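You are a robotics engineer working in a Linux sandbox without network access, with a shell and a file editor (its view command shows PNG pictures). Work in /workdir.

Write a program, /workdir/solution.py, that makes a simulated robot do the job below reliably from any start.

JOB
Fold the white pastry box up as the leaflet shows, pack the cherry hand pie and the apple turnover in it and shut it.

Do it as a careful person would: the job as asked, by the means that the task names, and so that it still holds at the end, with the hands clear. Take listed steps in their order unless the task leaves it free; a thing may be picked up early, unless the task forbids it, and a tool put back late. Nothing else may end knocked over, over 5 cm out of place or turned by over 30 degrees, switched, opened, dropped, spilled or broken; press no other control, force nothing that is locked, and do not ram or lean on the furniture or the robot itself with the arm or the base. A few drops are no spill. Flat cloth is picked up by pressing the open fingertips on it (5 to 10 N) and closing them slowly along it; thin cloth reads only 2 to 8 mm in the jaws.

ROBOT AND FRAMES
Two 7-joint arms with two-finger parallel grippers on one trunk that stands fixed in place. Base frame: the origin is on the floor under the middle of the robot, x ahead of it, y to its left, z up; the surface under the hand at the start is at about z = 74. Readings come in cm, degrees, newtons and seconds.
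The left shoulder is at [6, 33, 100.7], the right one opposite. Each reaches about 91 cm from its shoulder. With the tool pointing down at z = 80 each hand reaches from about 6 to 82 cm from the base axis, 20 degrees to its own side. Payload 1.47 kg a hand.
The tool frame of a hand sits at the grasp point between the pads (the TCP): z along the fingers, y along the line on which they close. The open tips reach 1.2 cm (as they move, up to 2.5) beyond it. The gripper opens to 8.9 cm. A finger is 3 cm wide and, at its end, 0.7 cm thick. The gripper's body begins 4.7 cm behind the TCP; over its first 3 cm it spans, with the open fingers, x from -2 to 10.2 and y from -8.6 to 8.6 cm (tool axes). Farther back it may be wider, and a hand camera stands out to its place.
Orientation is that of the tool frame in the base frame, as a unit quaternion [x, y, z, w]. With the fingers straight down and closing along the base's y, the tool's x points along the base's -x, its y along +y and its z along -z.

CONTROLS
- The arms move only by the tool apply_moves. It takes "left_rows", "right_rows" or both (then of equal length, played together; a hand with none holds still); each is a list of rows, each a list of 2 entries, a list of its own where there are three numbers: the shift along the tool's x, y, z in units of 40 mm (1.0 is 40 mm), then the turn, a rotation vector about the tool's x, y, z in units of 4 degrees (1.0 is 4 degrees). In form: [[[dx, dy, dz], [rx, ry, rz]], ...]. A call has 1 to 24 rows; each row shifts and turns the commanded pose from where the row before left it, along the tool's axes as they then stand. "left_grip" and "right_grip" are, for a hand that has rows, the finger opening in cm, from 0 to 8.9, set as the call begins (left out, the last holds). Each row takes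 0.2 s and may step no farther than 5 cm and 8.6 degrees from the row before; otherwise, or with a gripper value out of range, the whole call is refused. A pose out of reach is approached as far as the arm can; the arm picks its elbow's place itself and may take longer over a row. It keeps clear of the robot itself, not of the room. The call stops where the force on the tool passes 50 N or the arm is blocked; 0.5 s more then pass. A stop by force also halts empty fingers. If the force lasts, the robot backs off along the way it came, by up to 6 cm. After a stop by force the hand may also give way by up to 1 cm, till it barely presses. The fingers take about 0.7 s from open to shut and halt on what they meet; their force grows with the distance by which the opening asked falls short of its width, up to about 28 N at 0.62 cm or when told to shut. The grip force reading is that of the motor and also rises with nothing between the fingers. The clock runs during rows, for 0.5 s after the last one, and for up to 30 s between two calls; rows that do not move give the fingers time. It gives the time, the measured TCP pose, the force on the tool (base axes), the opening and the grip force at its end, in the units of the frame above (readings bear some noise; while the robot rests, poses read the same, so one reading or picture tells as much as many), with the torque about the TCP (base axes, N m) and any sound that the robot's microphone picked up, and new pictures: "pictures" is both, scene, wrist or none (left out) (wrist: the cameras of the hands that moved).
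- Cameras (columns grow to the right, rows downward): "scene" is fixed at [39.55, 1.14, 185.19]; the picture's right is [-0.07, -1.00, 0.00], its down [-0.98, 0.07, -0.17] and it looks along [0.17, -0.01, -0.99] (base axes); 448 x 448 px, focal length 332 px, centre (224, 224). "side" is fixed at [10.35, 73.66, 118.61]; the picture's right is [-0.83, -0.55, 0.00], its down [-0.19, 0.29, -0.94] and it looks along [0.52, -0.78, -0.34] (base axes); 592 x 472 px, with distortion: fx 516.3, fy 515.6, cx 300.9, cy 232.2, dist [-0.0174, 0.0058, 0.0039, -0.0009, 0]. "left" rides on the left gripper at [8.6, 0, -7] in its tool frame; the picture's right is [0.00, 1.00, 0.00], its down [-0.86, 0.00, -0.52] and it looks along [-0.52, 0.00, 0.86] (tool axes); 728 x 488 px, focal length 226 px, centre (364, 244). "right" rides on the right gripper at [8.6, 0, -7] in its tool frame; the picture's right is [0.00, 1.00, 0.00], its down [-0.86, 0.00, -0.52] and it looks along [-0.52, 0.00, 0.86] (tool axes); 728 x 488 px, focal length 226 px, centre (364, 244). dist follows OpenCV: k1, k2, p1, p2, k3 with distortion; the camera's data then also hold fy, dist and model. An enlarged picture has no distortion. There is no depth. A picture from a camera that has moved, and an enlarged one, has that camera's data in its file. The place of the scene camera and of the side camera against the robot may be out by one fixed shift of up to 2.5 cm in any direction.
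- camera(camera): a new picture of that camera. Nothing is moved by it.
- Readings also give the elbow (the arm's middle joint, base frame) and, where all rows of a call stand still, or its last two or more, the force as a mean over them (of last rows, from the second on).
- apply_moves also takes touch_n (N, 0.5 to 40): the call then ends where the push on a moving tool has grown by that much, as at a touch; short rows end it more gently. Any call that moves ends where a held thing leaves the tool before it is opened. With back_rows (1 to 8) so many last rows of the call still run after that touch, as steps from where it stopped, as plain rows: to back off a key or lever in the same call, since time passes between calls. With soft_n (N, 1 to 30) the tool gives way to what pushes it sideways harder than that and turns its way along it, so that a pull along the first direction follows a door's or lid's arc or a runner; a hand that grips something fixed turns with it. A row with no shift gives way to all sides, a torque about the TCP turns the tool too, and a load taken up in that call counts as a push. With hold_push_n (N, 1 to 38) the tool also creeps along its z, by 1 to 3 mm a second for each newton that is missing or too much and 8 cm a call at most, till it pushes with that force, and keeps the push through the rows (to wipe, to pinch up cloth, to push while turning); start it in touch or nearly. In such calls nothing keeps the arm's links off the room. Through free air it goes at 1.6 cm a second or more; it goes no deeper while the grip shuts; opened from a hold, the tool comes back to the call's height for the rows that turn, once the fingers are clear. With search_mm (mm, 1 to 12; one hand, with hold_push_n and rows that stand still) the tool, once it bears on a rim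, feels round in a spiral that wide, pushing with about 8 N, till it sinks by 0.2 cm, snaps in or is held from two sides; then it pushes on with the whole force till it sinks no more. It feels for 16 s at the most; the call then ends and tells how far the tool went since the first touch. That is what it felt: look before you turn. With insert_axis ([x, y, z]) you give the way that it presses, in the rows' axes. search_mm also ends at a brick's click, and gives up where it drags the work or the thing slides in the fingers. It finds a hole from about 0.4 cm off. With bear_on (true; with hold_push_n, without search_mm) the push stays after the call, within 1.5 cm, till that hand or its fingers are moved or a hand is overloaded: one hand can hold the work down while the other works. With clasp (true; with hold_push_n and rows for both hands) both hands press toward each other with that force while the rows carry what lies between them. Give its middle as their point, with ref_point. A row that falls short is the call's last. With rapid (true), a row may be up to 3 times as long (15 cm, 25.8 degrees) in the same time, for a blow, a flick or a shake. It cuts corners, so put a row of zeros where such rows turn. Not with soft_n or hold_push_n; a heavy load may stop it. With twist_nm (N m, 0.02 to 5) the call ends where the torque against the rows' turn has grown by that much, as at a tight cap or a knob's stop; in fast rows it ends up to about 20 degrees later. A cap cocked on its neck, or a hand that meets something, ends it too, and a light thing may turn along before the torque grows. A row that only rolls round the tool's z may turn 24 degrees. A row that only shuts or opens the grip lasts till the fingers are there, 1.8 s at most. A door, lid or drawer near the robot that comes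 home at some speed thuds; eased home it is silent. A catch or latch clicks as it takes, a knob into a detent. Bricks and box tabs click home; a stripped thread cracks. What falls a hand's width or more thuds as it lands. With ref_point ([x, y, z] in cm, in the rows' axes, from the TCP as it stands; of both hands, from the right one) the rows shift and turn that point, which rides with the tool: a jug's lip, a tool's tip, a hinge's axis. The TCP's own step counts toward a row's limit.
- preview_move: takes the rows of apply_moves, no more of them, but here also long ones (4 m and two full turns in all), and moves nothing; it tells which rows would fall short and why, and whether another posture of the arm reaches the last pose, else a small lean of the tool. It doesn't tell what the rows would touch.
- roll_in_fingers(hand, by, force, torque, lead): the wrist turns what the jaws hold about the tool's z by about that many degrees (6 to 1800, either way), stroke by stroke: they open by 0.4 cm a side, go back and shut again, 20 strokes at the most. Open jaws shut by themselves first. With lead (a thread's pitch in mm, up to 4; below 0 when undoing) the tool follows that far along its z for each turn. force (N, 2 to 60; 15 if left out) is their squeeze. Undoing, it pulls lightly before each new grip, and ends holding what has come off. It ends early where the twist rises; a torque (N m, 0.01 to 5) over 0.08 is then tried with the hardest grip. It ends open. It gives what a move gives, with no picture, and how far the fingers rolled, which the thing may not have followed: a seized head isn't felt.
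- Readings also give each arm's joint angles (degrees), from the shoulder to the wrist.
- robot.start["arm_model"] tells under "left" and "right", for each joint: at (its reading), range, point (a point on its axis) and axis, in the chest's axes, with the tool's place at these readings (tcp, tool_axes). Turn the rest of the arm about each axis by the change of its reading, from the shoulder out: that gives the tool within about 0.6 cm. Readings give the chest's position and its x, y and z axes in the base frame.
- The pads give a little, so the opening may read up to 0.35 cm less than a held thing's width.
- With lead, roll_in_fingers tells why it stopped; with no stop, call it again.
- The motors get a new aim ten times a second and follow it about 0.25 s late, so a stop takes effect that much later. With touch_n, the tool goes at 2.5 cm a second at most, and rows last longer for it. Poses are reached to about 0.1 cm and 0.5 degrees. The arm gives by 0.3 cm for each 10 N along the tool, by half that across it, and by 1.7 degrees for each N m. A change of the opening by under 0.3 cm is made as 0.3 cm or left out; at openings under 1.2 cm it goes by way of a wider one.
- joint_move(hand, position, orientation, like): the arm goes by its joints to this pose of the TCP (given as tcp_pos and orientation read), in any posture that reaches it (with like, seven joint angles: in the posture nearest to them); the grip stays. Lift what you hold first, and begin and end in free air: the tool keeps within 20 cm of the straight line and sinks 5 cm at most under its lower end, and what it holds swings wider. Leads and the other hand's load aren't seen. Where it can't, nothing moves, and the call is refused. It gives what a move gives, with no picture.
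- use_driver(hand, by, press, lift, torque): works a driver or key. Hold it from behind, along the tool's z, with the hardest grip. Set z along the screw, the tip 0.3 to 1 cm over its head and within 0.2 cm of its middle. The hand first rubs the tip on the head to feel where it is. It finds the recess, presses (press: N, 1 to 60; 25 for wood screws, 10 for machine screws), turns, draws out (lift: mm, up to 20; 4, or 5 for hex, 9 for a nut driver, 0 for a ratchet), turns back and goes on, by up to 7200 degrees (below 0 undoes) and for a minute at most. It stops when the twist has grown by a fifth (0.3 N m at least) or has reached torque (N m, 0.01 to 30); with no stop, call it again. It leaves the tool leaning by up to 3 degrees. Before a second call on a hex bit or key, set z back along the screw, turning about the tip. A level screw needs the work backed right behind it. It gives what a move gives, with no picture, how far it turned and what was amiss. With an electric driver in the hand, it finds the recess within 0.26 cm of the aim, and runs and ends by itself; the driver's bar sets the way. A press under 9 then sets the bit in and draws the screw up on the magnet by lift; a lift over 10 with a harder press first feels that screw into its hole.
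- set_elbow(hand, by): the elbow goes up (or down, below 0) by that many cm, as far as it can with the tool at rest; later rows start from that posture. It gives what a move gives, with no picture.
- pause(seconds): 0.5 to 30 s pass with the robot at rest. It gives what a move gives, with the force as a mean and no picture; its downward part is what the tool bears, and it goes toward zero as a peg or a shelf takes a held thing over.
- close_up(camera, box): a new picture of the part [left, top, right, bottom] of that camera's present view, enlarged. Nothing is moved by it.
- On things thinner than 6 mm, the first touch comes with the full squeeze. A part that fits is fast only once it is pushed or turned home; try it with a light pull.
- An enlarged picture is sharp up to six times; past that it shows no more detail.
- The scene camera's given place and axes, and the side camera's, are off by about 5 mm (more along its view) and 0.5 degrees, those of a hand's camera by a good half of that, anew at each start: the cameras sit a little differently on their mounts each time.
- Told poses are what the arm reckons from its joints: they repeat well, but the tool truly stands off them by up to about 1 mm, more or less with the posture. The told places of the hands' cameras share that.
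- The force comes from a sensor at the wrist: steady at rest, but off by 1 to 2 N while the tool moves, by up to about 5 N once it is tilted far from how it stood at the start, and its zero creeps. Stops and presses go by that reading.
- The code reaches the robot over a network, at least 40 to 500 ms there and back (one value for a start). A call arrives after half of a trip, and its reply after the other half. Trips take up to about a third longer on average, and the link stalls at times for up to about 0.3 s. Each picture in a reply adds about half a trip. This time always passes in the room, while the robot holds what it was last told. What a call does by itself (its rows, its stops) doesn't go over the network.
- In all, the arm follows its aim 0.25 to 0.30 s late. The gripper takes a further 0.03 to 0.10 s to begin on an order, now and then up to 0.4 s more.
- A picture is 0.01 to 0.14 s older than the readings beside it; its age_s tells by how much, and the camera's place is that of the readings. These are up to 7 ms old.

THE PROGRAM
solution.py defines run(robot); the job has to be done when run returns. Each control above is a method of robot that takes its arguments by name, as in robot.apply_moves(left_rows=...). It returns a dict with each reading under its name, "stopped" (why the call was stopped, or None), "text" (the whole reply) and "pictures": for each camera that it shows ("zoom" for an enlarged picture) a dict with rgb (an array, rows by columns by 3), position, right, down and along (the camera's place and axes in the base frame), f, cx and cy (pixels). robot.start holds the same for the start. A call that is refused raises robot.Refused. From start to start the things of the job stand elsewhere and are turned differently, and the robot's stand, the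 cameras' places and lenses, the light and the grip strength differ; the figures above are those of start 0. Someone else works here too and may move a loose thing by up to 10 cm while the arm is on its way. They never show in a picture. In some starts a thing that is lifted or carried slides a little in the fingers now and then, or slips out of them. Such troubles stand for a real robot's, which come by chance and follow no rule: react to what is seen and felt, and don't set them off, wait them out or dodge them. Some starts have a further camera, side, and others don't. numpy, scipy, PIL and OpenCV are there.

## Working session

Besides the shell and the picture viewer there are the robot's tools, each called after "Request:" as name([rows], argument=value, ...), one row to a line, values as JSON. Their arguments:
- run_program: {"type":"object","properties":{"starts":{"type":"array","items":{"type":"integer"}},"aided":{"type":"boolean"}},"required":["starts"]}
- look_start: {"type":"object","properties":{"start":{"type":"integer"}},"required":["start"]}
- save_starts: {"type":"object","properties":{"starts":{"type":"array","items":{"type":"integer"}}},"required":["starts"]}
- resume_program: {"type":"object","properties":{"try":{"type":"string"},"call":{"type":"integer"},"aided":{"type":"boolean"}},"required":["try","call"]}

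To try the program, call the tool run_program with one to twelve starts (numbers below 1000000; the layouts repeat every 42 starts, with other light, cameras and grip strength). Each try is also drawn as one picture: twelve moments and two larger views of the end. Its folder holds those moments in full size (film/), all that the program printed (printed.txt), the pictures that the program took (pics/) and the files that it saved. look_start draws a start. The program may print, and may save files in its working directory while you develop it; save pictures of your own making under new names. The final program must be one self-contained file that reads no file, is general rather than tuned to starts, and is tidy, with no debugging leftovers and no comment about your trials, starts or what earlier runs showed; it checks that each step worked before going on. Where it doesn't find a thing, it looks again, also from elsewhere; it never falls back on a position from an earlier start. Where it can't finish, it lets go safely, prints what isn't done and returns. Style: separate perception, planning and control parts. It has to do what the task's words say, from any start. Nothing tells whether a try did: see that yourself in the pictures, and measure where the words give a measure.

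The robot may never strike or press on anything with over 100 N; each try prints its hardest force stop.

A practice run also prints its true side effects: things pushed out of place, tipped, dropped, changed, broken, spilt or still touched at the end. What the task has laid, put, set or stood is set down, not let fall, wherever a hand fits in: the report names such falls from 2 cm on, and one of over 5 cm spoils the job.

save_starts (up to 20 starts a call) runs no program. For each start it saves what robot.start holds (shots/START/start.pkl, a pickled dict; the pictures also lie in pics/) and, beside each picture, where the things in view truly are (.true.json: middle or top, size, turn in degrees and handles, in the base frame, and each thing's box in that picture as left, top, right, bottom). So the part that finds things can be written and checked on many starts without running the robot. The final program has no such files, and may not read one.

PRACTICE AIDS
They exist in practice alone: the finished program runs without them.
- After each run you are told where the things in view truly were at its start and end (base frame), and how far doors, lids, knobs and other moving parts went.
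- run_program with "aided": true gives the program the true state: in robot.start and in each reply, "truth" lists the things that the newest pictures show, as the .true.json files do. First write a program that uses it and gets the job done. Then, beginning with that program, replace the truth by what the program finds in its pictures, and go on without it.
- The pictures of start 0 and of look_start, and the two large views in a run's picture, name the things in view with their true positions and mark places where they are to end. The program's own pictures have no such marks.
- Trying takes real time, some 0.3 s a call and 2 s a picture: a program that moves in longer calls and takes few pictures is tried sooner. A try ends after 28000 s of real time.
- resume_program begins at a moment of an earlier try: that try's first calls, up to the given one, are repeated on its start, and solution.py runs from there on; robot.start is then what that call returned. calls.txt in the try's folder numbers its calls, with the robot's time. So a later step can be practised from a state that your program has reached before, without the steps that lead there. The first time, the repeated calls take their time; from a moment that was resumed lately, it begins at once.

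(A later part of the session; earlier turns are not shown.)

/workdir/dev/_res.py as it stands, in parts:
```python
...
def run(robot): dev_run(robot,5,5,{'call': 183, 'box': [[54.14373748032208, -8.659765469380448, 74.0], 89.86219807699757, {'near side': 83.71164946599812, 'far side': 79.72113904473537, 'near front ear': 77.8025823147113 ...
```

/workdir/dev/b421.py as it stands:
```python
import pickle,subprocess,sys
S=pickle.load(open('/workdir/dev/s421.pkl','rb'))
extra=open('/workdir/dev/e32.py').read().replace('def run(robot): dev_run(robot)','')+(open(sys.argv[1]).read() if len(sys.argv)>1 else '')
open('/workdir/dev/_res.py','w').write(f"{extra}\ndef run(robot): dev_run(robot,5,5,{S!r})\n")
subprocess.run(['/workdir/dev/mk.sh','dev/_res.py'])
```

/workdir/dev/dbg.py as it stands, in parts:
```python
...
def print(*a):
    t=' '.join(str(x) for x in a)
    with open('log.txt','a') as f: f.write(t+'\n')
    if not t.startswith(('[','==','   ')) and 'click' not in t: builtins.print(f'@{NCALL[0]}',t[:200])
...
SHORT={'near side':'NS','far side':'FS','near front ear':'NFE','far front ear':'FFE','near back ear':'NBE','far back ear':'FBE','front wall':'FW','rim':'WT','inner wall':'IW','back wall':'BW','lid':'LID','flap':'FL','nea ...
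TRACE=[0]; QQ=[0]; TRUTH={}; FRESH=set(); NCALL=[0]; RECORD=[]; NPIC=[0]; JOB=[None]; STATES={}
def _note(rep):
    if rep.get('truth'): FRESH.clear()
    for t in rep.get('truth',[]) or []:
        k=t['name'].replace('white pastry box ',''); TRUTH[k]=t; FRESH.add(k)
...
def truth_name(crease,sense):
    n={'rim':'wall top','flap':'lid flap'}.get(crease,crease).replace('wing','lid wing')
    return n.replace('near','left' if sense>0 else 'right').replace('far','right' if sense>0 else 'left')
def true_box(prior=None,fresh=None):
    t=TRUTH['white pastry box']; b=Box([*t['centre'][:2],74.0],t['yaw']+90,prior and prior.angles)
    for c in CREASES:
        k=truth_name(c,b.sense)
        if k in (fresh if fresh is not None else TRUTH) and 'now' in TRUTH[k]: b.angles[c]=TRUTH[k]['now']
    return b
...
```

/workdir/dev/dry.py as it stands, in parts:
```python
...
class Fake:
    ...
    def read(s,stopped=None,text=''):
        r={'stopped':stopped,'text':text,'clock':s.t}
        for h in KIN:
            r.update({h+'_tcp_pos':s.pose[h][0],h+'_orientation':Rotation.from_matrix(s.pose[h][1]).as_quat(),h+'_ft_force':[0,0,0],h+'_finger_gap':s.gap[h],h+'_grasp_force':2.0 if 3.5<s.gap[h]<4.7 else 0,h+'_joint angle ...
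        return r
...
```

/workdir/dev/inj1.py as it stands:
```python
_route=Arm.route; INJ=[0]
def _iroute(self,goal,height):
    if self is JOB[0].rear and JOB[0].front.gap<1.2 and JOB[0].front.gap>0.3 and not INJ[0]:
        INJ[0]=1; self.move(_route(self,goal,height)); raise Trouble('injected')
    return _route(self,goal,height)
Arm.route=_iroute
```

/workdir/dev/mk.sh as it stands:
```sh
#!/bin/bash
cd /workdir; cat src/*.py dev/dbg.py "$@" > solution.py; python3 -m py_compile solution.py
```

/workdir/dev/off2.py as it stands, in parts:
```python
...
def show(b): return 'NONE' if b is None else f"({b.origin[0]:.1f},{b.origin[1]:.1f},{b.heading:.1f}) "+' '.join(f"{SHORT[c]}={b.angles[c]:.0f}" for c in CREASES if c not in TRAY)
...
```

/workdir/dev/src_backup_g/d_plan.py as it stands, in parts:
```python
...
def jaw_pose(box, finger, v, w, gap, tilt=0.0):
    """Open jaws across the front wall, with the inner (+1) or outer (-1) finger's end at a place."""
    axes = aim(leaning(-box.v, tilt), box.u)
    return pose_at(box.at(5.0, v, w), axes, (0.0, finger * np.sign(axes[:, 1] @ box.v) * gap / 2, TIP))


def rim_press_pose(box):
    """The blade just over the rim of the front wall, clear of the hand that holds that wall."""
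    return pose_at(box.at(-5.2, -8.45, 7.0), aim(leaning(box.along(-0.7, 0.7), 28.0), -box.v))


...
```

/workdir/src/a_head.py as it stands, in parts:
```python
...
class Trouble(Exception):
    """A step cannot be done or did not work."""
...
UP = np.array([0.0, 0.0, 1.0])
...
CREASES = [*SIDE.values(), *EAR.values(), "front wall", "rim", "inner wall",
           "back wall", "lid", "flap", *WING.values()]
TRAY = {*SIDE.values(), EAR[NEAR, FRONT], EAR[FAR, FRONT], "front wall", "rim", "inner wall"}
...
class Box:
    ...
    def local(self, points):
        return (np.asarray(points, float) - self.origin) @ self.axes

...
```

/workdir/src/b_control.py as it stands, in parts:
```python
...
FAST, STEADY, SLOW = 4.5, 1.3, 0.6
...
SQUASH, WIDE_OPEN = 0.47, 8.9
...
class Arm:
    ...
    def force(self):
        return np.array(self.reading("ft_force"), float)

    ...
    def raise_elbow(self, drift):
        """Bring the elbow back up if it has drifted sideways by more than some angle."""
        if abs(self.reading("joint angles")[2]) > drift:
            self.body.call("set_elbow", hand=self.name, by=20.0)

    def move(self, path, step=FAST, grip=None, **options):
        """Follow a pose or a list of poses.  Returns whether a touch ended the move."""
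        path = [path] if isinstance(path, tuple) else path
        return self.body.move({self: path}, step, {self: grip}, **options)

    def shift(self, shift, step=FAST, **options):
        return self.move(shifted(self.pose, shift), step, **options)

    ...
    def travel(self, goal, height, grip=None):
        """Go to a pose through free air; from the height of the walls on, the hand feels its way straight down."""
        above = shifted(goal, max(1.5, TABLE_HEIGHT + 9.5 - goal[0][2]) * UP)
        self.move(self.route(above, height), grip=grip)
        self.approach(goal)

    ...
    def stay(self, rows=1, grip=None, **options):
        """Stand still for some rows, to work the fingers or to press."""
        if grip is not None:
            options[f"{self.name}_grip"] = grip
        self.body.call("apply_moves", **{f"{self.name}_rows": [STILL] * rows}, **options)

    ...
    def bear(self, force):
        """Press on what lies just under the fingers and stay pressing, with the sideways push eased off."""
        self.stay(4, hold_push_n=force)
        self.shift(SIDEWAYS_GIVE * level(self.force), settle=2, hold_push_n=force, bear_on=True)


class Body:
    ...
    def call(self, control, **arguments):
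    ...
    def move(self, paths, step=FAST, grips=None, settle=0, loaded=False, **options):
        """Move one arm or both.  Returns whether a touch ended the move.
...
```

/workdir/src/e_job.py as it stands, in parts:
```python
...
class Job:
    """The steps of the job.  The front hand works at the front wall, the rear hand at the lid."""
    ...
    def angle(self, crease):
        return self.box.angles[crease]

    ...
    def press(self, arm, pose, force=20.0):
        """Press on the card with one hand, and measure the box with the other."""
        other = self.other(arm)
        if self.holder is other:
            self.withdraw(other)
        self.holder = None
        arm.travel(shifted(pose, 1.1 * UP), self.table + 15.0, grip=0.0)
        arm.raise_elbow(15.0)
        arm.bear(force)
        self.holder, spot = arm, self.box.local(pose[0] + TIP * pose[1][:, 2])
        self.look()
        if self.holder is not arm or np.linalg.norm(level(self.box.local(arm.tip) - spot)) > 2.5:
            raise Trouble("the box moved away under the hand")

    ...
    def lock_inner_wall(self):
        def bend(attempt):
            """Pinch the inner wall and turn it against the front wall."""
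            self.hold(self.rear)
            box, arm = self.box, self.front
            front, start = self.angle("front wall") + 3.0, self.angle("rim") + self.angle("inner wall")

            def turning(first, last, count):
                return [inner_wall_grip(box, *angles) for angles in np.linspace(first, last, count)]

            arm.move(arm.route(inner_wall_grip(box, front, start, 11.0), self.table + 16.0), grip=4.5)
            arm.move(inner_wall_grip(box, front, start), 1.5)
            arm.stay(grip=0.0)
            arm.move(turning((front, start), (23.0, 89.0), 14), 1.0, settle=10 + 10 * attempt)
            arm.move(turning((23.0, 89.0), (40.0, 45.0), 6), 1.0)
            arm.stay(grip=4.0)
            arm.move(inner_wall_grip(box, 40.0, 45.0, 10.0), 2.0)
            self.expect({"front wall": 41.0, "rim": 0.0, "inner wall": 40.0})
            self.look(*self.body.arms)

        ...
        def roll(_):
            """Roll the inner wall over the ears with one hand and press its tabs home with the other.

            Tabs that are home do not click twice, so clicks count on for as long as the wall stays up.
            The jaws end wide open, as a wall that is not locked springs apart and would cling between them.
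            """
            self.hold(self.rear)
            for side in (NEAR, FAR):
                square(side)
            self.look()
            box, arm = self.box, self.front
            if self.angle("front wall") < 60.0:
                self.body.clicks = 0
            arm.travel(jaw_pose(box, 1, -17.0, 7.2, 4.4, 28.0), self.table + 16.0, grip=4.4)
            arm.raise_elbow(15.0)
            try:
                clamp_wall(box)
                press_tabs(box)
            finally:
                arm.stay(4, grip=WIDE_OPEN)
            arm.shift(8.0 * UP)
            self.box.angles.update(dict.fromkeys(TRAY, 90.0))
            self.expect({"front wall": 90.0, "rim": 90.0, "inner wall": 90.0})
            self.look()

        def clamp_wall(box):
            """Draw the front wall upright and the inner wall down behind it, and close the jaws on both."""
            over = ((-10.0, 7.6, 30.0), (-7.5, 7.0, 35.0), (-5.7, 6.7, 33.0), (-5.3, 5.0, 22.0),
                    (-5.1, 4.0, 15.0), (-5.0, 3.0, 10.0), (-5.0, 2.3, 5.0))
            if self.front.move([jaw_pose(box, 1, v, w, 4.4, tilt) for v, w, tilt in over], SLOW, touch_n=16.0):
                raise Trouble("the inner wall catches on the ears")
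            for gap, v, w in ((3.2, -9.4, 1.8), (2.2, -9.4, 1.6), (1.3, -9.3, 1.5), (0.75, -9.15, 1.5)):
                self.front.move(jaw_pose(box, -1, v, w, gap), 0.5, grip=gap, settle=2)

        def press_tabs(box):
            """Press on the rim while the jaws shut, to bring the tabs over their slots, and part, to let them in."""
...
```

```bash
cd /workdir; cut -c1-190 runs/084_start421/log.txt | tail -n +10
```

```text
   192 F tip [ -1.6 -21.1  22.5] f [ 0.7 -0.4  0.3] gap 0.00/23.4 n=9 q [ 37  -2 -33 115  -1  67   4] 
[193] 508s r (54.4,-9.4,89) NS=92 FS=91 NFE=87 FFE=87 NBE=78 FBE=83 FW=37 IW=44 | q 0.97 err +0.25 -0.05 +0.1  cpu 0.7
   194 F tip [  5.1 -18.9   7.7] f [ 0.6 -1.1  0.1] gap 4.40/0.1 n=6 q [ 21  27 -31 109  49  62 -36] 
   195 F tip [  4.9 -19.    6.1] f [ 0.3 -1.   0.8] gap 4.40/0.0 n=3 q [ 21  28 -30 110  50  60 -38] 
[196] set_elbow right [ 21  28 -30 110  50  60 -38] -> [ 10  26 -18 110  44  57 -34] dt 1.6 
  !! 196 right hand out of reach, : row 1
   197 F tip [ 5.  -7.4  4.1] f [ 0.9 -0.5  2.1] gap 4.44/0.4 n=24 q [ 22  28 -14 110  41  46 -19] 
   198 F tip [ 4.9 -7.2  2.1] f [2.6 2.1 0.9] gap 4.44/0.8 n=5 q [ 35  32 -22 108  24  43   0] 
   199 F tip [ 4.9 -8.   1.8] f [1.1 0.6 1.2] gap 3.24/0.3 n=3 q [ 38  33 -24 107  19  44   5] stopped in row 3 (right hand): the held thing left the tool;
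   200 F tip [ 5.  -7.8  1.9] f [1.  0.6 0.8] gap 3.24/0.2 n=3 q [ 38  33 -24 107  19  43   5] 
   201 F tip [ 5.  -8.2  1.8] f [0.3 0.2 3.2] gap 2.28/2.1 n=4 q [ 38  33 -24 107  19  44   5] 
   202 F tip [ 5.  -8.6  1.6] f [0.3 0.1 5.1] gap 1.40/2.9 n=4 q [ 38  33 -24 108  19  43   4] 
   203 F tip [ 5.  -9.   1.4] f [ 1.9 -2.4  2.8] gap 0.64/19.0 n=3 q [ 37  33 -24 108  19  42   4] 
   204 R tip [-7.5  3.  10.5] f [ 0.7 -0.5 -0.1] gap 0.00/23.0 n=24 q [ 18  13  24 131  -7  12 -23] 
   205 R tip [-8.6  2.9 10.5] f [ 0.5 -0.5  0.2] gap 0.00/22.6 n=3 q [ 18  12  25 133 -17  10 -37] 
   206 F tip [ 4.9 -8.8  1.2] f [ 0.6 -0.7  0.5] gap 8.88/0.1 n=4 q [ 37  33 -24 108  19  43   3] 
Trying again, as injected.
   207 R tip [-8.6  2.8 10.5] f [ 0.5 -0.5  0. ] gap 3.00/0.1 n=3 q [ 17  12  25 133 -17  10 -37] 
   208 R tip [-8.7  2.9 26.5] f [ 0.6 -0.8 -0.3] gap 3.00/0.0 n=8 q [ 12  -5  32 122   6  36 -54] 
   209 F tip [ 4.9 -8.8  1.2] f [ 0.8 -0.8  0.5] gap 8.88/0.1 n=3 q [ 37  33 -24 108  19  43   3] 
   210 F tip [ 4.9 -8.9 17.2] f [ 0.6 -0.1  0.2] gap 8.88/0.1 n=8 q [ 39  19 -27 100  10  64   9] 
   211 R tip [-1.6 20.  22.6] f [ 0.  -0.4 -0.3] gap 0.00/22.8 n=12 q [  4  10  23 102  -4  69  27] F tip [ -1.6 -21.   22.6] f [0.7 0.1 0. ] gap 0.00/22.8 n=12 q [ 36  -2 -32 115  -1  66   
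[213] 556s lr (54.2,-10.0,90) FW=48 WT=29 IW=83 BW=3 LID=-4 | q 0.94 err +0.10 +0.18 -0.4  cpu 5.7
   214 R tip [-8.2 37.1 35.9] f [-0.1 -0.3  0.2] gap 0.00/22.6 n=10 q [  0 -42   9 141   3  47   7] F tip [ -7.7 -17.   36. ] f [ 0.5 -0.7  0.4] gap 0.00/22.9 n=10 q [ 33 -43 -15 139 -26  52
[217] pastries c [74.2 20.2] 178 err 0.2 +6 a [ 85.4 -36.8] -119 err 0.1 -2
   218 R tip [-1.6 20.  22.4] f [ 0.2 -0.3  0.4] gap 0.00/22.8 n=6 q [  2  10  26 102  -5  69  29] F tip [ -1.6 -21.   22.5] f [ 0.6 -0.4  0. ] gap 0.00/22.6 n=6 q [ 38  -2 -35 115  -1  67  
[219] set_elbow right [ 38  -2 -35 115  -1  67   4] -> [ 38  -2 -35 115  -1  67   4] dt 1.2 
  !! 219 right hand out of reach, : row 1
[221] 575s lr (54.2,-10.0,90)  | q 0.93 err +0.05 +0.21 -0.4  cpu 0.1
   222 R tip [-0. 27.  7.] f [ 0.2 -0.6 -0.3] gap 0.00/22.6 n=7 q [ -1  18  20 118  -9  45  24] F tip [-0.1 -3.   6.9] f [ 1.1 -0.4  0.1] gap 0.00/22.4 n=7 q [ 47  22 -26 115  13  47  14] 
   223 R tip [ 0.  27.   0.6] f [ 0.1 -0.5  0. ] gap 0.00/22.3 n=11 q [  1  26  18 119 -13  37  27] F tip [ 0.1 -3.1  0.7] f [ 0.1 -0.4  0.2] gap 0.00/22.7 n=11 q [ 45  29 -23 116  17  38  1
   224 R tip [ 0.1 27.   0.2] f [ 0.8 -0.5  0.4] gap 0.00/22.5 n=3 q [  1  27  17 119 -13  36  27] F tip [ 0.1 -3.   0.3] f [ 0.2 -0.5  1.1] gap 0.00/22.3 n=3 q [ 44  29 -23 116  18  38  11]
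Trying again, as a move was stopped: stopped in row 3 (left hand): the force on the tool passed its limit at 50 N (the readings are from after the stop); the commanded pose is now the measur
   225 F tip [ 0.1 -3.   0.3] f [ 0.7 -0.3  1.5] gap 3.00/0.0 n=3 q [ 44  29 -23 116  17  38  11] 
   226 F tip [ 0.1 -3.  16.3] f [ 0.8 -0.3  0.6] gap 3.00/0.1 n=8 q [ 47  13 -27 109   6  59  18] 
   227 R tip [ 0.1 26.9  0.2] f [ 0.8 -0.4  1.2] gap 3.00/0.1 n=3 q [  1  27  17 119 -13  36  27] 
   228 R tip [ 0.  27.  16.2] f [-0.1 -0.6 -0.5] gap 3.00/0.0 n=8 q [ -1  10  21 112  -4  58  21] 
   229 R tip [-1.6 20.  22.5] f [-0.1 -0.4 -0.2] gap 0.00/22.7 n=6 q [  4  10  24 102  -4  69  29] F tip [ -1.6 -21.   22.5] f [0.3 0.4 0.6] gap 0.00/22.2 n=6 q [ 37  -2 -34 115  -2  66   4]
[231] 596s lr (54.3,-10.6,89) FW=38 BW=-2 LID=3 | q 0.95 err +0.06 +0.08 -0.5  cpu 6.1
   232 R tip [-0. 27.  7.] f [ 0.3 -0.4  0.2] gap 0.00/22.8 n=7 q [  1  19  19 117  -9  45  24] F tip [-0.1 -2.9  7. ] f [ 0.9 -0.1  0.3] gap 0.00/22.8 n=7 q [ 46  21 -26 115  13  47  13] 
   233 R tip [-0.1 27.   0.6] f [ 0.2 -0.5  0.3] gap 0.00/22.2 n=11 q [  3  26  17 118 -12  37  27] F tip [ 0.  -3.1  0.5] f [ 0.4 -0.3  0.6] gap 0.00/22.9 n=11 q [ 44  29 -22 116  17  38  1
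   234 R tip [-0.  27.   0.1] f [-7.7  3.  18.3] gap 0.00/22.1 n=3 q [  3  27  16 118 -13  36  27] F tip [ 0.1 -3.   0.3] f [-4.4 -1.6 14.7] gap 0.00/21.7 n=3 q [ 43  29 -22 116  17  38  10]
   235 R tip [-1.6 29.3  0.2] f [ 3.5 -5.  12.7] gap 0.00/22.4 n=5 q [  0  24  17 125 -11  33  25] F tip [-1.4 -0.5  0.2] f [ 2.7 -6.6 15.8] gap 0.00/22.8 n=5 q [ 46  28 -22 118  17  36  14]
   236 R tip [-1.9 20.3 21.5] f [ 0.5 -0.2  0.2] gap 0.00/22.9 n=10 q [  2   4  23 110  -2  67  26] F tip [ -1.9 -20.6  21.7] f [ 0.6 -0.2  0.5] gap 0.00/22.3 n=10 q [ 39  -5 -32 119  -3  66
[238] 616s lr (53.0,-8.3,90)  | q 0.93 err +0.07 +0.14 -0.1  cpu 0.1
   239 R tip [-0.1  4.   7.2] f [ 0.1 -0.2  0. ] gap 0.00/22.3 n=17 q [ 15  27  20 110  17  34 108] 
   240 R tip [0.1 3.9 1.1] f [ 0.2 -0.6 -0.1] gap 0.00/22.5 n=11 q [ 14  35  21 110  16  26 107] 
[241] set_elbow left [ 14  35  21 110  16  26 107] -> [ 14  35  21 110  16  26 107] dt 1.4 
  !! 241 left hand out of reach, : row 1
   242 R tip [0.4 3.4 0.7] f [-5.1  5.3 18.6] gap 0.00/22.3 n=4 q [ 15  36  20 109  16  25 107] 
   243 R tip [0.4 3.4 0.7] f [ 0.3  1.9 19.1] gap 0.00/22.1 n=3 q [ 15  36  21 110  16  24 107] 
   244 F tip [ -1.6 -21.   22.6] f [0.4 0.  0.4] gap 0.00/23.2 n=1 q [ 38  -4 -33 117  -2  67   7] 
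[245] 632s r (53.4,-8.8,90)  | q 0.96 err +0.23 +0.03 +0.2  cpu 0.0
   246 F tip [-13.1  -3.9   7. ] f [ 0.2 -0.6  0.3] gap 0.00/22.5 n=7 q [ 47  -1 -16 142  -1  39  31] 
   247 F tip [-13.2  -4.1   3. ] f [ 0.4 -0.2  0.5] gap 0.00/22.9 n=7 q [ 47   5 -16 144   3  31  28] 
   248 F tip [-10.7  -4.    3. ] f [-5.6 -0.7  2.8] gap 0.00/21.9 n=13 q [ 51   9 -22 139   7  33  24] 
   249 F tip [-11.9  -4.    3. ] f [ 0.9 -0.3  0.5] gap 0.00/22.9 n=2 q [ 52   7 -22 142   5  32  26] 
   250 F tip [13.2 -4.   7.1] f [ 0.6 -0.3 -0.5] gap 0.00/22.5 n=9 q [ 34  43 -21  80  16  60   9] 
   251 F tip [13.1 -3.9  3.1] f [ 0.7 -0.2  0.5] gap 0.00/22.9 n=7 q [ 34  46 -20  82  17  55   9] 
   252 F tip [10.5 -4.   3. ] f [ 1.1 -0.   0.6] gap 0.00/22.2 n=13 q [ 35  41 -20  90  17  52   9] 
   253 F tip [12.1 -4.   3. ] f [ 0.6 -0.2  0.4] gap 0.00/22.6 n=2 q [ 34  44 -20  85  17  54   8] 
   254 F tip [ -1.7 -20.8  22.5] f [0.8 0.1 0.3] gap 0.00/23.1 n=9 q [ 35  -3 -30 117  -2  66   6] 
[255] 657s r (53.5,-8.9,90) FFE=103 | q 0.98 err +0.27 +0.04 +0.3 BAD FFE=103/89 cpu 0.7
   256 F tip [  5.  -19.    7.7] f [ 0.1 -0.7  0.5] gap 4.36/0.0 n=6 q [ 21  26 -30 110  47  62 -36] 
   257 F tip [  4.9 -19.    6.1] f [ 0.1 -0.8  0.6] gap 4.36/0.1 n=3 q [ 20  28 -29 110  49  60 -38] 
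[258] set_elbow right [ 20  28 -29 110  49  60 -38] -> [  9  26 -16 111  42  56 -34] dt 1.5 
  !! 258 right hand out of reach, : row 1
   259 F tip [ 5.4 -9.3  6.3] f [-0.9 -1.4  2.4] gap 4.36/0.4 n=24 q [ 12  26 -10 112  50  52 -31] stopped in row 21 (right hand): the force on the tool change
   260 F tip [ 5.4 -9.4  6.3] f [ 0.1 -0.6  0.1] gap 8.88/0.0 n=4 q [ 12  26  -9 112  50  52 -31] 
Trying again, as the inner wall catches on the ears.
   261 F tip [ 5.4 -9.4  6.3] f [-0.  -0.5  0.3] gap 8.88/0.1 n=2 q [ 12  26  -9 112  50  52 -31] 
   262 F tip [ 5.4 -9.4  6.3] f [-0.  -0.5  0.3] gap 8.88/0.2 n=2 q [ 12  26  -9 112  50  52 -31] 
   263 F tip [ 5.4 -9.4  6.3] f [ 0.1 -0.5  0.2] gap 8.88/0.1 n=3 q [ 12  26  -9 112  50  52 -31] 
   264 F tip [ 5.4 -9.4 22.4] f [-0.5 -0.7  0.6] gap 8.88/0.0 n=8 q [ 12  12 -12 104  39  68 -15] 
   265 R tip [-0.2  3.8  0.3] f [ 1.7 -1.7 14.5] gap 3.16/2.3 n=3 q [ 15  37  21 110  16  24 107] 
   266 R tip [-0.6  4.   3.8] f [-0.  -0.5  0. ] gap 2.88/0.0 n=8 q [ 15  32  21 110  17  29 108] stopped in row 3 (left hand): the held thing left the tool; 
   267 R tip [-0.1  3.8 16.3] f [ 0.4 -0.4 -0.2] gap 2.88/0.0 n=7 q [ 15  20  20 105  17  44 112] 
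   268 R tip [-1.5 20.  22.5] f [ 0.2 -0.   0.2] gap 0.00/22.6 n=16 q [  5   7  22 106  -2  68  27] F tip [ -1.6 -21.   22.6] f [ 0.6 -0.1 -0.1] gap 0.00/22.6 n=16 q [ 16  -2 -12 116   0  66
[270] 695s lr (53.3,-8.7,90) FFE=89 IW=86 FL=4 | q 0.94 err +0.09 +0.14 +0.3  cpu 5.7
   271 R tip [-6.8 35.6 36. ] f [ 0.4 -0.4  0. ] gap 0.00/22.3 n=10 q [  0 -43   9 141   2  47   8] F tip [ -7.  -18.2  35.9] f [ 1.2 -0.8  0.1] gap 0.00/22.3 n=10 q [ 15 -41  -2 140 -12  48
[274] pastries c [74.2 20.2] 178 err 0.2 +6 a [ 85.4 -36.8] -119 err 0.1 -2
   275 R tip [-1.6 20.2 22.6] f [-0.  -0.3  0.3] gap 0.00/22.3 n=6 q [  2   6  24 106  -3  68  28] F tip [ -1.6 -20.9  22.7] f [ 0.4 -0.2  0.3] gap 0.00/22.1 n=6 q [ 16  -3 -12 116   0  67  
[277] 712s lr (53.3,-8.7,90)  | q 0.95 err +0.05 +0.15 +0.3  cpu 0.1
   278 R tip [ 0.1 26.9  7. ] f [ 0.1 -0.3  0.1] gap 0.00/22.4 n=7 q [ -1  16  19 122  -8  44  23] F tip [ 0.1 -3.1  7. ] f [ 0.6 -0.1  0.7] gap 0.00/22.7 n=7 q [ 26  19  -2 116   1  45  24]
   279 R tip [-0.1 27.   0.6] f [ 0.3 -0.2  0.4] gap 0.00/22.8 n=11 q [  1  23  17 123 -11  35  26] F tip [ 0.  -3.1  0.5] f [ 0.7 -0.1  0.1] gap 0.00/23.0 n=11 q [ 28  26  -4 117   3  36  2
   280 R tip [-0.  27.   0.1] f [-7.4  2.5 17.5] gap 0.00/21.9 n=3 q [  1  24  16 123 -12  34  26] F tip [ 0.1 -3.1  0.2] f [-5.7 -3.3 17.1] gap 0.00/21.7 n=3 q [ 28  27  -4 117   3  36  22]
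   281 R tip [-0.3 27.5  0.1] f [ 2.5 -4.1 12.4] gap 0.00/22.1 n=5 q [  0  23  17 125 -11  33  24] F tip [-0.4 -2.4  0.3] f [ 4.2 -5.6 12.9] gap 0.00/22.3 n=5 q [ 29  26  -4 118   2  35  24]
   282 R tip [-1.9 20.2 21.6] f [-0.1 -0.4  0.2] gap 0.00/22.1 n=10 q [  2   4  23 110  -2  67  26] F tip [ -1.9 -20.8  21.7] f [ 0.3  0.2 -0.2] gap 0.00/22.5 n=10 q [ 18  -4 -12 119  -1  66
[284] 729s lr (52.9,-8.0,90)  | q 0.92 err +0.07 +0.17 +0.1  cpu 0.1
   285 R tip [0.1 4.1 7.2] f [ 0.4 -0.6  0.5] gap 0.00/22.4 n=17 q [ 15  27  20 110  17  34 108] 
   286 R tip [-0.1  4.   1.1] f [ 0.4 -0.5  0.4] gap 0.00/22.6 n=11 q [ 14  34  21 111  17  25 106] 
[287] set_elbow left [ 14  34  21 111  17  25 106] -> [ 14  34  21 111  17  25 106] dt 1.4 
  !! 287 left hand out of reach, : row 1
   288 R tip [0.3 3.4 0.7] f [-4.2  4.7 17.3] gap 0.00/22.2 n=4 q [ 16  36  20 110  16  25 107] 
   289 R tip [0.3 3.4 0.7] f [-2.   2.6 19.8] gap 0.00/22.0 n=3 q [ 15  36  21 111  17  24 107] 
   290 F tip [ -1.5 -21.   22.5] f [ 0.5 -0.1  0. ] gap 0.00/22.7 n=1 q [ 17  -4 -12 117  -1  66   6] 
[291] 744s r (53.3,-8.7,90) FW=41 | q 0.96 err +0.22 -0.08 +0.2  cpu 0.0
   292 F tip [-13.3  -3.9   7.1] f [ 0.8 -0.   0.3] gap 0.00/22.6 n=7 q [ 28  -1   3 142   0  39  31] 
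   293 F tip [-13.1  -4.1   3. ] f [ 0.6 -0.   0.5] gap 0.00/22.6 n=7 q [ 28   5   3 144  -1  31  31] 
   294 F tip [-10.7  -4.1   3. ] f [-5.4 -0.6  2.8] gap 0.00/21.8 n=13 q [ 26   8   2 139   0  32  28] 
   295 F tip [-11.9  -4.    3. ] f [ 0.7 -0.3  0.2] gap 0.00/22.8 n=2 q [ 27   7   3 142  -1  32  31] 
   296 F tip [13.2 -4.   7.1] f [ 0.4 -0.3 -0.1] gap 0.00/22.9 n=9 q [20 41 -3 81  2 59 17] 
   297 F tip [13.2 -4.   3.1] f [ 0.7 -0.2  0.6] gap 0.00/22.1 n=7 q [21 44 -3 83  2 53 17] 
   298 F tip [10.5 -4.   3. ] f [2.5 0.2 0.7] gap 0.00/21.8 n=13 q [22 39 -3 91  2 50 18] 
   299 F tip [12.1 -4.   3. ] f [ 0.4 -0.2  0.8] gap 0.00/22.4 n=2 q [21 42 -2 86  2 52 17] 
   300 F tip [ -1.7 -20.9  22.5] f [ 0.8 -0.8 -0.4] gap 0.00/22.6 n=9 q [ 12  -3  -8 117  -1  66   5] 
[301] 769s r (53.4,-8.7,90) NFE=103 | q 0.98 err +0.21 -0.14 +0.4 BAD NFE=103/89 cpu 0.7
   302 F tip [  5.  -19.    7.7] f [ 0.3 -0.5  0.7] gap 4.36/0.1 n=6 q [  2  24  -8 110  38  57 -31] 
   303 F tip [  5.  -18.9   6.2] f [-0.1 -0.8  0.3] gap 4.36/0.1 n=3 q [  2  25  -8 111  40  54 -32] 
   304 F tip [ 5.3 -9.5  6.1] f [-0.4 -1.   1.4] gap 4.36/0.3 n=24 q [  8  25  -4 112  48  50 -30] stopped in row 21 (right hand): the force on the tool change
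   305 F tip [ 5.4 -9.5  6.1] f [-0.4 -0.8  0.7] gap 8.88/0.0 n=4 q [  8  25  -4 112  48  50 -30] 
Trying again, as the inner wall catches on the ears.
   306 F tip [ 5.4 -9.5  6.1] f [-0.4 -0.6  0.7] gap 8.88/0.1 n=2 q [  8  25  -4 112  48  50 -30] 
   307 F tip [ 5.4 -9.5  6.1] f [-0.4 -0.6  0.6] gap 8.88/0.1 n=2 q [  8  25  -4 112  48  50 -30] 
   308 F tip [ 5.4 -9.5  6.1] f [-0.5 -0.6  0.6] gap 8.88/0.1 n=3 q [  8  25  -4 112  48  50 -30] 
   309 F tip [ 5.3 -9.5 22.2] f [-0.  -0.6  0.2] gap 8.88/0.0 n=8 q [  8  12  -6 105  38  66 -14] 
   310 R tip [-0.2  4.   0.4] f [ 1.1  0.1 14.9] gap 3.16/2.9 n=3 q [ 15  36  21 111  17  23 106] 
   311 R tip [-0.8  4.2  3.7] f [ 0.1 -0.3 -0.3] gap 2.88/0.1 n=8 q [ 15  31  21 111  18  28 108] stopped in row 3 (left hand): the held thing left the tool; 
   312 R tip [-0.2  4.  16.3] f [ 0.2 -0.7  0. ] gap 2.88/0.0 n=7 q [ 15  19  20 107  17  43 112] 
   313 R tip [-1.5 20.  22.6] f [ 0.6 -0.6  0.2] gap 0.00/23.1 n=16 q [  5   7  22 105  -3  69  28] F tip [ -1.6 -21.   22.5] f [ 0.4 -0.3  0.2] gap 0.00/23.0 n=16 q [ 11  -2  -7 116   0  67
[315] 800s lr (53.3,-8.4,90) NFE=87 FW=38 IW=90 FWG=4 | q 0.94 err +0.15 +0.17 +0.4  cpu 5.9
   316 R tip [-1.4 19.7 22.6] f [ 0.4 -0.6  0.1] gap 3.00/0.0 n=3 q [  5   7  22 105  -3  69  28] 
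   317 R tip [-1.4 19.7 30.6] f [ 0.5 -0.6 -0.2] gap 3.00/0.0 n=4 q [ 5  6 21 93 -2 81 27] 
   318 F tip [ -1.4 -21.3  22.5] f [ 0.5 -0.2  0.2] gap 3.00/0.0 n=3 q [ 11  -2  -7 116   0  67   4] 
   319 F tip [ -1.5 -21.3  30.5] f [ 0.7 -0.3  0. ] gap 3.00/0.1 n=4 q [ 11  -4  -7 104   0  80   4] 
STOPPED the tabs do not click home
```

```bash
cd /workdir; python3 - <<'EOF'
def sub(path,old,new):
    s=open(path).read(); assert s.count(old)==1,(path,old,s.count(old)); open(path,'w').write(s.replace(old,new))
sub('src/d_plan.py','''def rim_press_pose(box):''','''def rolling_legs(box):
    """The paths, each with its opening, on which the jaws draw the front wall up and the inner wall down behind it.

    An inner wall that still stands up takes the front wall along when it is pushed over.
    If it is folded over already, the outer finger has to get under the front wall first.
    """
    down = [(-5.7, 6.7, 33.0), (-5.3, 5.0, 22.0), (-5.1, 4.0, 15.0), (-5.0, 3.0, 10.0), (-5.0, 2.3, 5.0)]
    if box.angles["rim"] + box.angles["inner wall"] < 80.0:
        legs = [(4.4, [(-17.0, 7.2, 28.0), (-10.0, 7.6, 30.0), (-7.5, 7.0, 35.0), *down])]
    else:
        legs = [(6.5, [(-12.5, 7.6, 45.0), (-7.5, 7.4, 45.0), (-5.0, 7.2, 45.0)]), (4.4, down)]
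    return [(gap, [jaw_pose(box, 1, v, w, gap, tilt) for v, w, tilt in places]) for gap, places in legs]


def rim_press_pose(box):''')
sub('src/e_job.py','''            box, arm = self.box, self.front
            if self.angle("front wall") < 60.0:
                self.body.clicks = 0
            arm.travel(jaw_pose(box, 1, -17.0, 7.2, 4.4, 28.0), self.table + 16.0, grip=4.4)
            arm.raise_elbow(15.0)
            try:
                clamp_wall(box)
                press_tabs(box)
            finally:
                arm.stay(4, grip=WIDE_OPEN)
            arm.shift(8.0 * UP)
''','''            if self.angle("front wall") < 60.0:
                self.body.clicks = 0
            try:
                clamp_wall(self.box)
                press_tabs(self.box)
            finally:
                self.front.stay(4, grip=WIDE_OPEN)
            self.front.shift(8.0 * UP)
''')
sub('src/e_job.py','''            """Draw the front wall upright and the inner wall down behind it, and close the jaws on both."""
            over = ((-10.0, 7.6, 30.0), (-7.5, 7.0, 35.0), (-5.7, 6.7, 33.0), (-5.3, 5.0, 22.0),
                    (-5.1, 4.0, 15.0), (-5.0, 3.0, 10.0), (-5.0, 2.3, 5.0))
            if self.front.move([jaw_pose(box, 1, v, w, 4.4, tilt) for v, w, tilt in over], SLOW, touch_n=16.0):
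                raise Trouble("the inner wall catches on the ears")
            for gap, v, w in ((3.2, -9.4, 1.8), (2.2, -9.4, 1.6), (1.3, -9.3, 1.5), (0.75, -9.15, 1.5)):
                self.front.move(jaw_pose(box, -1, v, w, gap), 0.5, grip=gap, settle=2)
''','''            """Get the jaws astride the front wall and the inner wall, and close them on both."""
            arm, legs = self.front, rolling_legs(box)
            gap, path = legs[0]
            arm.travel(path[0], self.table + 16.0, grip=gap)
            arm.raise_elbow(20.0)
            for gap, path in legs:
                if arm.move(path, SLOW, grip=gap, touch_n=16.0):
                    raise Trouble("the inner wall catches on the ears")
            for gap, v, w in ((3.2, -9.4, 1.8), (2.2, -9.4, 1.6), (1.3, -9.3, 1.5), (0.75, -9.15, 1.5)):
                arm.move(jaw_pose(box, -1, v, w, gap), 0.5, grip=gap, settle=2)
''')
sub('src/e_job.py',"        arm.raise_elbow(15.0)\n        arm.bear(force)","        arm.raise_elbow(20.0)\n        arm.bear(force)")
EOF
python3 dev/b421.py dev/inj1.py
```

```text
(no output)
```

Request:
resume_program(try="082_start421", call=183, aided=true)

```text
start 421: the program ran to its end; ended at 796 s after 127 calls; force stops 0; side effects: none; picture: runs/085_start421/film.png
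truly, at the start (base frame, cm): white pastry box middle [65.2, -17.5, 74.1], turned 24.0 degrees; cherry hand pie middle [74.0, 20.2, 75.0], turned 173.0 degrees; white pastry box inside top [65.2, -17.4, 74.2], turned 24.0 degrees; apple turnover middle [85.3, -36.7, 75.0], turned -117.0 degrees; white pastry box lid flap middle [51.2, 13.3, 74.1], turned to 0.0 degrees (shut 90.0, open 0.0); white pastry box lid middle [55.7, 3.4, 74.1], turned to 0.0 degrees (shut 90.0, open 0.0); white pastry box left lid wing middle [45.6, -0.8, 74.1], turned to 0.0 degrees (shut 90.0, open 0.0); white pastry box right lid wing middle [65.5, 8.2, 74.1], turned to 0.0 degrees (shut 90.0, open 0.0); white pastry box back wall middle [60.4, -6.9, 74.1], turned to -0.0 degrees (shut 90.0, open 0.0); white pastry box left back ear middle [49.7, -11.8, 74.1], turned to 0.0 degrees (shut 90.0, open 0.0); white pastry box right back ear middle [71.2, -2.1, 74.1], turned to 0.0 degrees (shut 90.0, open 0.0); white pastry box left front ear middle [59.3, -33.0, 74.1], turned to -0.0 degrees (shut 90.0, open 0.0); white pastry box left side middle [54.5, -22.4, 74.1], turned to 0.0 degrees (shut 90.0, open 0.0); white pastry box right side middle [76.0, -12.7, 74.1], turned to 0.0 degrees (shut 90.0, open 0.0); white pastry box front wall middle [70.0, -28.2, 74.1], turned to -0.0 degrees (shut 90.0, open 0.0); white pastry box wall top middle [71.3, -30.9, 74.1], turned to -0.0 degrees (shut 90.0, open 0.0)
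truly, at the end (base frame, cm): white pastry box middle [53.1, -8.8, 74.1], turned 0.0 degrees; cherry hand pie middle [74.0, 20.2, 75.0], turned 173.0 degrees; white pastry box inside top [53.1, -8.7, 74.2], turned 0.0 degrees; apple turnover middle [85.3, -36.7, 75.0], turned -117.0 degrees; white pastry box inner wall middle [53.1, -19.0, 80.1], turned to 80.9 degrees (shut 90.0, open 0.0); white pastry box wall top middle [53.2, -21.2, 78.6], turned to 17.7 degrees (shut 90.0, open 0.0); white pastry box left back ear middle [46.7, 0.5, 76.7], turned to 78.3 degrees (shut 90.0, open 0.0); white pastry box front wall middle [53.1, -19.4, 76.2], turned to 51.6 degrees (shut 90.0, open 0.0); white pastry box right back ear middle [59.2, 0.4, 76.7], turned to 81.6 degrees (shut 90.0, open 0.0); white pastry box lid middle [52.9, 14.2, 74.1], turned to -1.1 degrees (shut 90.0, open 0.0); white pastry box left front ear middle [47.0, -17.6, 76.7], turned to 88.7 degrees (shut 90.0, open 0.0); white pastry box right front ear middle [59.3, -17.5, 76.7], turned to 88.7 degrees (shut 90.0, open 0.0); white pastry box back wall middle [53.0, 2.9, 74.1], turned to 0.9 degrees (shut 90.0, open 0.0); white pastry box left lid wing middle [42.0, 14.5, 74.1], turned to 0.1 degrees (shut 90.0, open 0.0); white pastry box right lid wing middle [63.8, 14.7, 74.2], turned to 1.2 degrees (shut 90.0, open 0.0); white pastry box lid flap middle [52.8, 25.1, 74.1], turned to 0.4 degrees (shut 90.0, open 0.0)
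truly, parts that move: white pastry box lid flap turns from 90 (shut) to 0 (open) degrees: 0 at the start, 0 to 0.4 on the way, 0.4 at the end; white pastry box lid turns from 90 (shut) to 0 (open) degrees: 0 at the start, -1.9 to 0 on the way, -1.1 at the end; white pastry box left lid wing turns from 90 (shut) to 0 (open) degrees: 0 at the start, 0 to 0.1 on the way, 0.1 at the end; white pastry box right lid wing turns from 90 (shut) to 0 (open) degrees: 0 at the start, 0 to 1.3 on the way, 1.2 at the end; white pastry box back wall turns from 90 (shut) to 0 (open) degrees: -0 at the start, -0 to 1.5 on the way, 0.9 at the end; white pastry box left back ear turns from 90 (shut) to 0 (open) degrees: 0 at the start, 0 to 78.4 on the way, 78.3 at the end; white pastry box right back ear turns from 90 (shut) to 0 (open) degrees: 0 at the start, 0 to 81.8 on the way, 81.6 at the end; white pastry box left front ear turns from 90 (shut) to 0 (open) degrees: -0 at the start, -0 to 90.1 on the way, 88.7 at the end
@196   !! 196 right hand out of reach, : row 1
@206 Trying again, as injected.
@219   !! 219 right hand out of reach, : row 1
@231   !! 231 left hand out of reach, : row 1
@248   !! 248 right hand out of reach, : row 1
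@251 Trying again, as the inner wall catches on the ears.
@294   !! 294 right hand out of reach, : row 1
@297 Trying again, as the inner wall catches on the ears.
```

```bash
cd /workdir; cut -c1-150 runs/085_start421/log.txt | tail -n +24 | awk '/^\[|Try|STOP|DONE|!!/ {print; next} NR>32 {print}' | head -70
```

```text
Trying again, as injected.
[213] 554s lr (53.9,-10.0,89) FW=48 WT=30 IW=83 BW=3 LID=-4 FL=3 | q 0.92 err +0.09 +0.18 +0.4  cpu 6.3
[217] pastries c [74.2 20.2] 178 err 0.2 +6 a [ 85.4 -36.8] -119 err 0.1 -2
[219] set_elbow right [ 39  -3 -36 116  -2  67   4] -> [ 39  -3 -36 116  -2  67   4] dt 1.4 
  !! 219 right hand out of reach, : row 1
[221] 574s lr (53.9,-10.0,89)  | q 0.93 err +0.07 +0.19 +0.4  cpu 0.1
[228] 589s lr (52.9,-8.2,90) FW=45 | q 0.91 err +0.08 +0.16 +0.2  cpu 0.1
[231] set_elbow left [ 13  35  22 111  14  26 108] -> [ 28  33   7 110  32  28  96] dt 1.7 
  !! 231 left hand out of reach, : row 1
[235] 606s r (53.3,-9.0,90) FW=48 | q 0.98 err +0.22 -0.16 +0.3  cpu 0.1
   239 F tip [-11.9  -3.9   3. ] f [ 0.8 -0.2  0.2] gap 0.00/20.7 n=2 q [ 53   7 -23 142   5  31  26] 
   240 F tip [13.2 -4.   7. ] f [ 0.4 -0.5  0.3] gap 0.00/21.1 n=9 q [ 34  42 -22  81  17  60   8] 
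   241 F tip [13.2 -4.   3.1] f [0.5 0.1 0.4] gap 0.00/21.8 n=7 q [ 34  46 -21  82  18  56   8] 
   242 F tip [10.5 -4.   3. ] f [ 3.9 -0.1  0.2] gap 0.00/22.0 n=13 q [ 36  41 -21  92  18  51   8] 
   243 F tip [12.1 -4.   2.9] f [ 0.3 -0.3  0.6] gap 0.00/21.1 n=2 q [ 34  44 -21  86  18  54   8] 
   244 F tip [ -1.4 -21.   22.5] f [ 0.6 -0.1  0.1] gap 0.00/21.2 n=9 q [ 35  -3 -31 116  -1  66   4] 
[245] 631s r (53.4,-9.1,90) FS=95 | q 0.98 err +0.31 -0.21 +0.3  cpu 0.6
   246 F tip [  4.8 -15.    7.7] f [-0.1 -1.   1. ] gap 6.52/0.0 n=8 q [ 16  31 -29 108  62  73 -46] 
   247 F tip [  5.  -14.8   5.4] f [-0.3 -0.9  0.8] gap 6.52/0.2 n=5 q [ 16  34 -28 108  65  72 -49] 
[248] set_elbow right [ 16  34 -28 108  65  72 -49] -> [  8  32 -18 108  61  68 -47] dt 1.4 
  !! 248 right hand out of reach, : row 1
   249 F tip [ 5.  -7.2  5. ] f [-0.4 -2.4  0.9] gap 6.52/0.3 n=15 q [ 14  31 -14 110  64  62 -44] 
   250 F tip [ 5.  -7.1  3.6] f [-0.  -1.3  1. ] gap 4.28/0.7 n=10 q [ 35  29 -23 111  34  44 -11] stopped in row 10 (right hand): the force on the to
   251 F tip [ 5.1 -7.1  3.6] f [ 0.5 -0.9  0.4] gap 8.88/0.0 n=4 q [ 35  29 -23 111  34  44 -10] 
Trying again, as the inner wall catches on the ears.
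   252 F tip [ 5.1 -7.1  3.6] f [ 0.5 -1.   0.3] gap 8.88/0.1 n=2 q [ 35  29 -23 111  34  44 -10] 
   253 F tip [ 5.1 -7.1  3.6] f [ 0.6 -0.9  0.2] gap 8.88/0.2 n=2 q [ 35  29 -23 111  34  44 -10] 
   254 F tip [ 5.1 -7.1  3.6] f [ 0.6 -1.   0.1] gap 8.88/0.1 n=3 q [ 35  29 -23 111  34  44 -10] 
   255 F tip [ 5.1 -7.1 19.7] f [ 0.3 -0.1  0.2] gap 8.88/0.1 n=8 q [ 37  15 -27 102  21  64   1] 
   256 R tip [-0.2  4.1  0.3] f [ 1.1 -0.1 15.9] gap 3.20/3.3 n=3 q [ 28  35   7 109  32  26  96] 
   257 R tip [-0.7  4.3  3.8] f [-0.1 -0.1  0.2] gap 2.88/0.1 n=8 q [ 29  30   6 110  30  31  99] stopped in row 3 (left hand): the held thing left th
   258 R tip [-0.2  4.1 16.3] f [ 0.1 -0.5  0.1] gap 2.88/0.1 n=7 q [ 31  18   2 105  24  46 108] 
   259 R tip [-1.5 20.  22.6] f [-0.  -0.3 -0.3] gap 0.00/22.6 n=15 q [ 22   6   4 105  -1  68  26] F tip [ -1.6 -21.   22.5] f [ 0.8 -0.   0.1] gap 0
[261] 671s lr (53.3,-8.7,90) FS=91 | q 0.95 err +0.09 +0.21 +0.3  cpu 5.7
   262 R tip [-6.9 35.7 35.8] f [ 0.2 -0.3 -0.1] gap 0.00/22.7 n=10 q [ 15 -42  -2 141 -12  48  18] F tip [ -7.  -18.2  35.9] f [ 0.7 -0.8 -0.1] gap 0
[265] pastries c [74.2 20.2] 178 err 0.2 +6 a [ 85.7 -36.8] -119 err 0.4 -2
   266 R tip [-1.6 20.1 22.7] f [ 0.2 -0.3  0.2] gap 0.00/23.0 n=6 q [ 21   6   5 106  -1  68  26] F tip [ -1.5 -21.   22.6] f [ 0.7 -0.4  0.5] gap 0.
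[268] 688s lr (53.3,-8.7,90)  | q 0.91 err +0.07 +0.22 +0.4  cpu 0.1
   269 R tip [-0.  26.9  7. ] f [-0.2 -0.2  0.2] gap 0.00/22.4 n=7 q [ 16  15   1 122  -1  43  18] F tip [-0.1 -3.1  7. ] f [ 0.5 -0.2  0.1] gap 0.00/
   270 R tip [-0.  27.   0.6] f [ 0.1 -0.4  0. ] gap 0.00/23.0 n=11 q [ 16  23   1 123  -1  35  19] F tip [ 0.1 -3.   0.6] f [ 0.4 -0.3  0.3] gap 0.00
   271 R tip [ 0.  26.9  0.1] f [-6.5  2.4 17.4] gap 0.00/21.7 n=3 q [ 16  24   1 123  -1  34  19] F tip [ 0.1 -2.9  0.2] f [-5.2 -3.5 16.9] gap 0.00/
   272 R tip [-0.3 27.5  0.1] f [ 2.9 -4.8 14.2] gap 0.00/22.0 n=5 q [ 15  22   2 125   0  32  16] F tip [-0.4 -2.4  0.3] f [ 3.6 -5.4 15.5] gap 0.00/
   273 R tip [-2.  20.3 21.5] f [ 0.4 -0.3  0.3] gap 0.00/22.8 n=10 q [ 19   4   6 110  -1  67  25] F tip [ -1.9 -20.7  21.6] f [ 0.9 -0.2  0.5] gap 0
[275] 704s lr (52.8,-8.1,90) FW=45 | q 0.94 err +0.12 +0.16 +0.3  cpu 0.1
   276 R tip [0.1 4.  7.2] f [ 0.1 -0.3  0.1] gap 0.00/22.6 n=17 q [ 27  26   7 110  27  35 102] 
   277 R tip [0.  4.  1.2] f [ 0.1 -0.3  0.2] gap 0.00/22.9 n=11 q [ 26  33   9 110  30  28  98] 
   278 R tip [0.3 3.5 0.7] f [-4.   5.2 17.7] gap 0.00/22.3 n=4 q [ 27  34   8 109  29  28  98] 
   279 R tip [0.3 3.5 0.7] f [-1.5  2.2 20.1] gap 0.00/21.9 n=3 q [ 26  34   9 109  30  27  98] 
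   280 F tip [ -1.6 -21.1  22.6] f [ 0.3 -0.4  0.6] gap 0.00/22.9 n=1 q [ 36  -4 -31 117  -2  67   6] 
[281] 719s r (53.3,-8.9,90) FW=48 | q 0.98 err +0.25 -0.16 +0.4  cpu 0.1
   282 F tip [-13.   -4.    6.9] f [0.6 0.3 0.1] gap 0.00/22.0 n=7 q [ 45  -1 -15 143  -1  38  31] 
   283 F tip [-13.1  -4.1   3. ] f [ 0.8 -0.   0.3] gap 0.00/22.7 n=7 q [ 45   5 -14 144   2  31  28] 
   284 F tip [-10.7  -4.    2.9] f [-4.6 -2.   2.8] gap 0.00/22.1 n=13 q [ 49   9 -20 139   6  33  23] 
   285 F tip [-11.9  -3.9   3.1] f [ 0.7 -0.3  0.1] gap 0.00/22.2 n=2 q [ 50   7 -20 142   5  31  26] 
   286 F tip [13.2 -4.   7.2] f [ 0.6 -0.3  0.6] gap 0.00/22.9 n=9 q [ 33  42 -20  81  15  60  10] 
   287 F tip [13.1 -4.   3. ] f [0.5 0.1 0.6] gap 0.00/22.8 n=7 q [ 32  45 -19  83  16  55   9] 
   288 F tip [10.5 -4.   3.1] f [ 3.2 -0.5  1.4] gap 0.00/22.0 n=13 q [ 34  41 -19  90  16  52  10] 
   289 F tip [12.2 -4.   2.9] f [ 0.5 -0.   0.1] gap 0.00/23.0 n=2 q [ 33  44 -19  86  16  53   9] 
   290 F tip [ -1.5 -21.   22.4] f [ 0.6 -0.1  0.2] gap 0.00/22.8 n=9 q [ 30  -3 -26 116  -1  66   4] 
[291] 746s r (53.3,-9.0,90)  | q 0.98 err +0.22 -0.16 +0.4  cpu 0.6
   292 F tip [  5.  -14.9   7.8] f [-0.6 -0.9  0.7] gap 6.52/0.0 n=8 q [ 14  30 -26 108  62  72 -46] 
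   293 F tip [  5.1 -14.8   5.4] f [-0.1 -1.   0.2] gap 6.52/0.1 n=5 q [ 14  33 -25 108  64  71 -48] 
[294] set_elbow right [ 14  33 -25 108  64  71 -48] -> [  3  31 -13 109  58  66 -46] dt 1.5 
  !! 294 right hand out of reach, : row 1
   295 F tip [ 5.  -7.3  4.9] f [-0.8 -1.9  0.8] gap 6.52/0.2 n=15 q [  9  30  -9 111  62  59 -42] 
   296 F tip [ 5.  -7.   3.4] f [ 0.6 -0.3  0.5] gap 4.32/0.1 n=10 q [ 31  28 -18 111  29  43  -7] stopped in row 10 (right hand): the force on the to
   297 F tip [ 5.1 -7.1  3.4] f [ 0.4 -0.   0.2] gap 8.84/0.1 n=4 q [ 31  28 -18 110  29  43  -7] 
Trying again, as the inner wall catches on the ears.
   298 F tip [ 5.1 -7.1  3.4] f [ 0.3 -0.1  0.2] gap 8.84/0.1 n=2 q [ 31  28 -18 110  29  43  -7] 
   299 F tip [ 5.2 -7.1  3.4] f [ 0.3 -0.2  0.1] gap 8.84/0.1 n=2 q [ 31  28 -18 110  29  43  -7] 
```

```bash
cd /workdir; cat > dev/x421.py <<'EOF'
TRACE[0]=0
def exp(robot,S):
    _note(robot.start); job=JOB[0]=Job(robot); NCALL[0]=245
    job.eyes.mounts={k:np.array(v) for k,v in S['mounts'].items()}; job.edge=41.5
    job.front,job.rear=job.body.right,job.body.left; job.holder=job.rear
    box=job.box=true_box(); arm=job.front
    def rep(tag):
        job.body.call('camera',camera='scene'); job.body.call('camera',camera='right'); t=true_box()
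        print(f"[{NCALL[0]}] {tag} tip {box.local(arm.tip)} f {arm.force@box.axes} gap {arm.gap:.2f}/{arm.squeeze:.1f} | box {box.local(t.origin)[:2]} "+' '.join(f"{SHORT[c]}={t.angles[c]:.0f}"+('' if truth_name(c,1) in FRESH else '?') for c in CREASES if c in TRAY))
    print('  ',show(box))
    legs=rolling_legs(box)
    arm.travel(legs[0][1][0],job.table+16,grip=legs[0][0]); rep('start')
    for gap,path in legs:
        for k,pose in enumerate(path):
            t=arm.move(pose,SLOW,grip=gap,touch_n=16.0,settle=2); rep(f'{gap} {k} {t}')
            if t: return
import pickle
EOF
python3 - <<'EOF'
import pickle,subprocess
S=pickle.load(open('/workdir/dev/s421.pkl','rb'))
open('/workdir/dev/_res.py','w').write(open('/workdir/dev/x421.py').read()+f"\ndef run(robot): exp(robot,{ {'mounts':S['mounts']}!r})\n")
subprocess.run(['/workdir/dev/mk.sh','dev/_res.py'])
EOF
```

```text
(no output)
```

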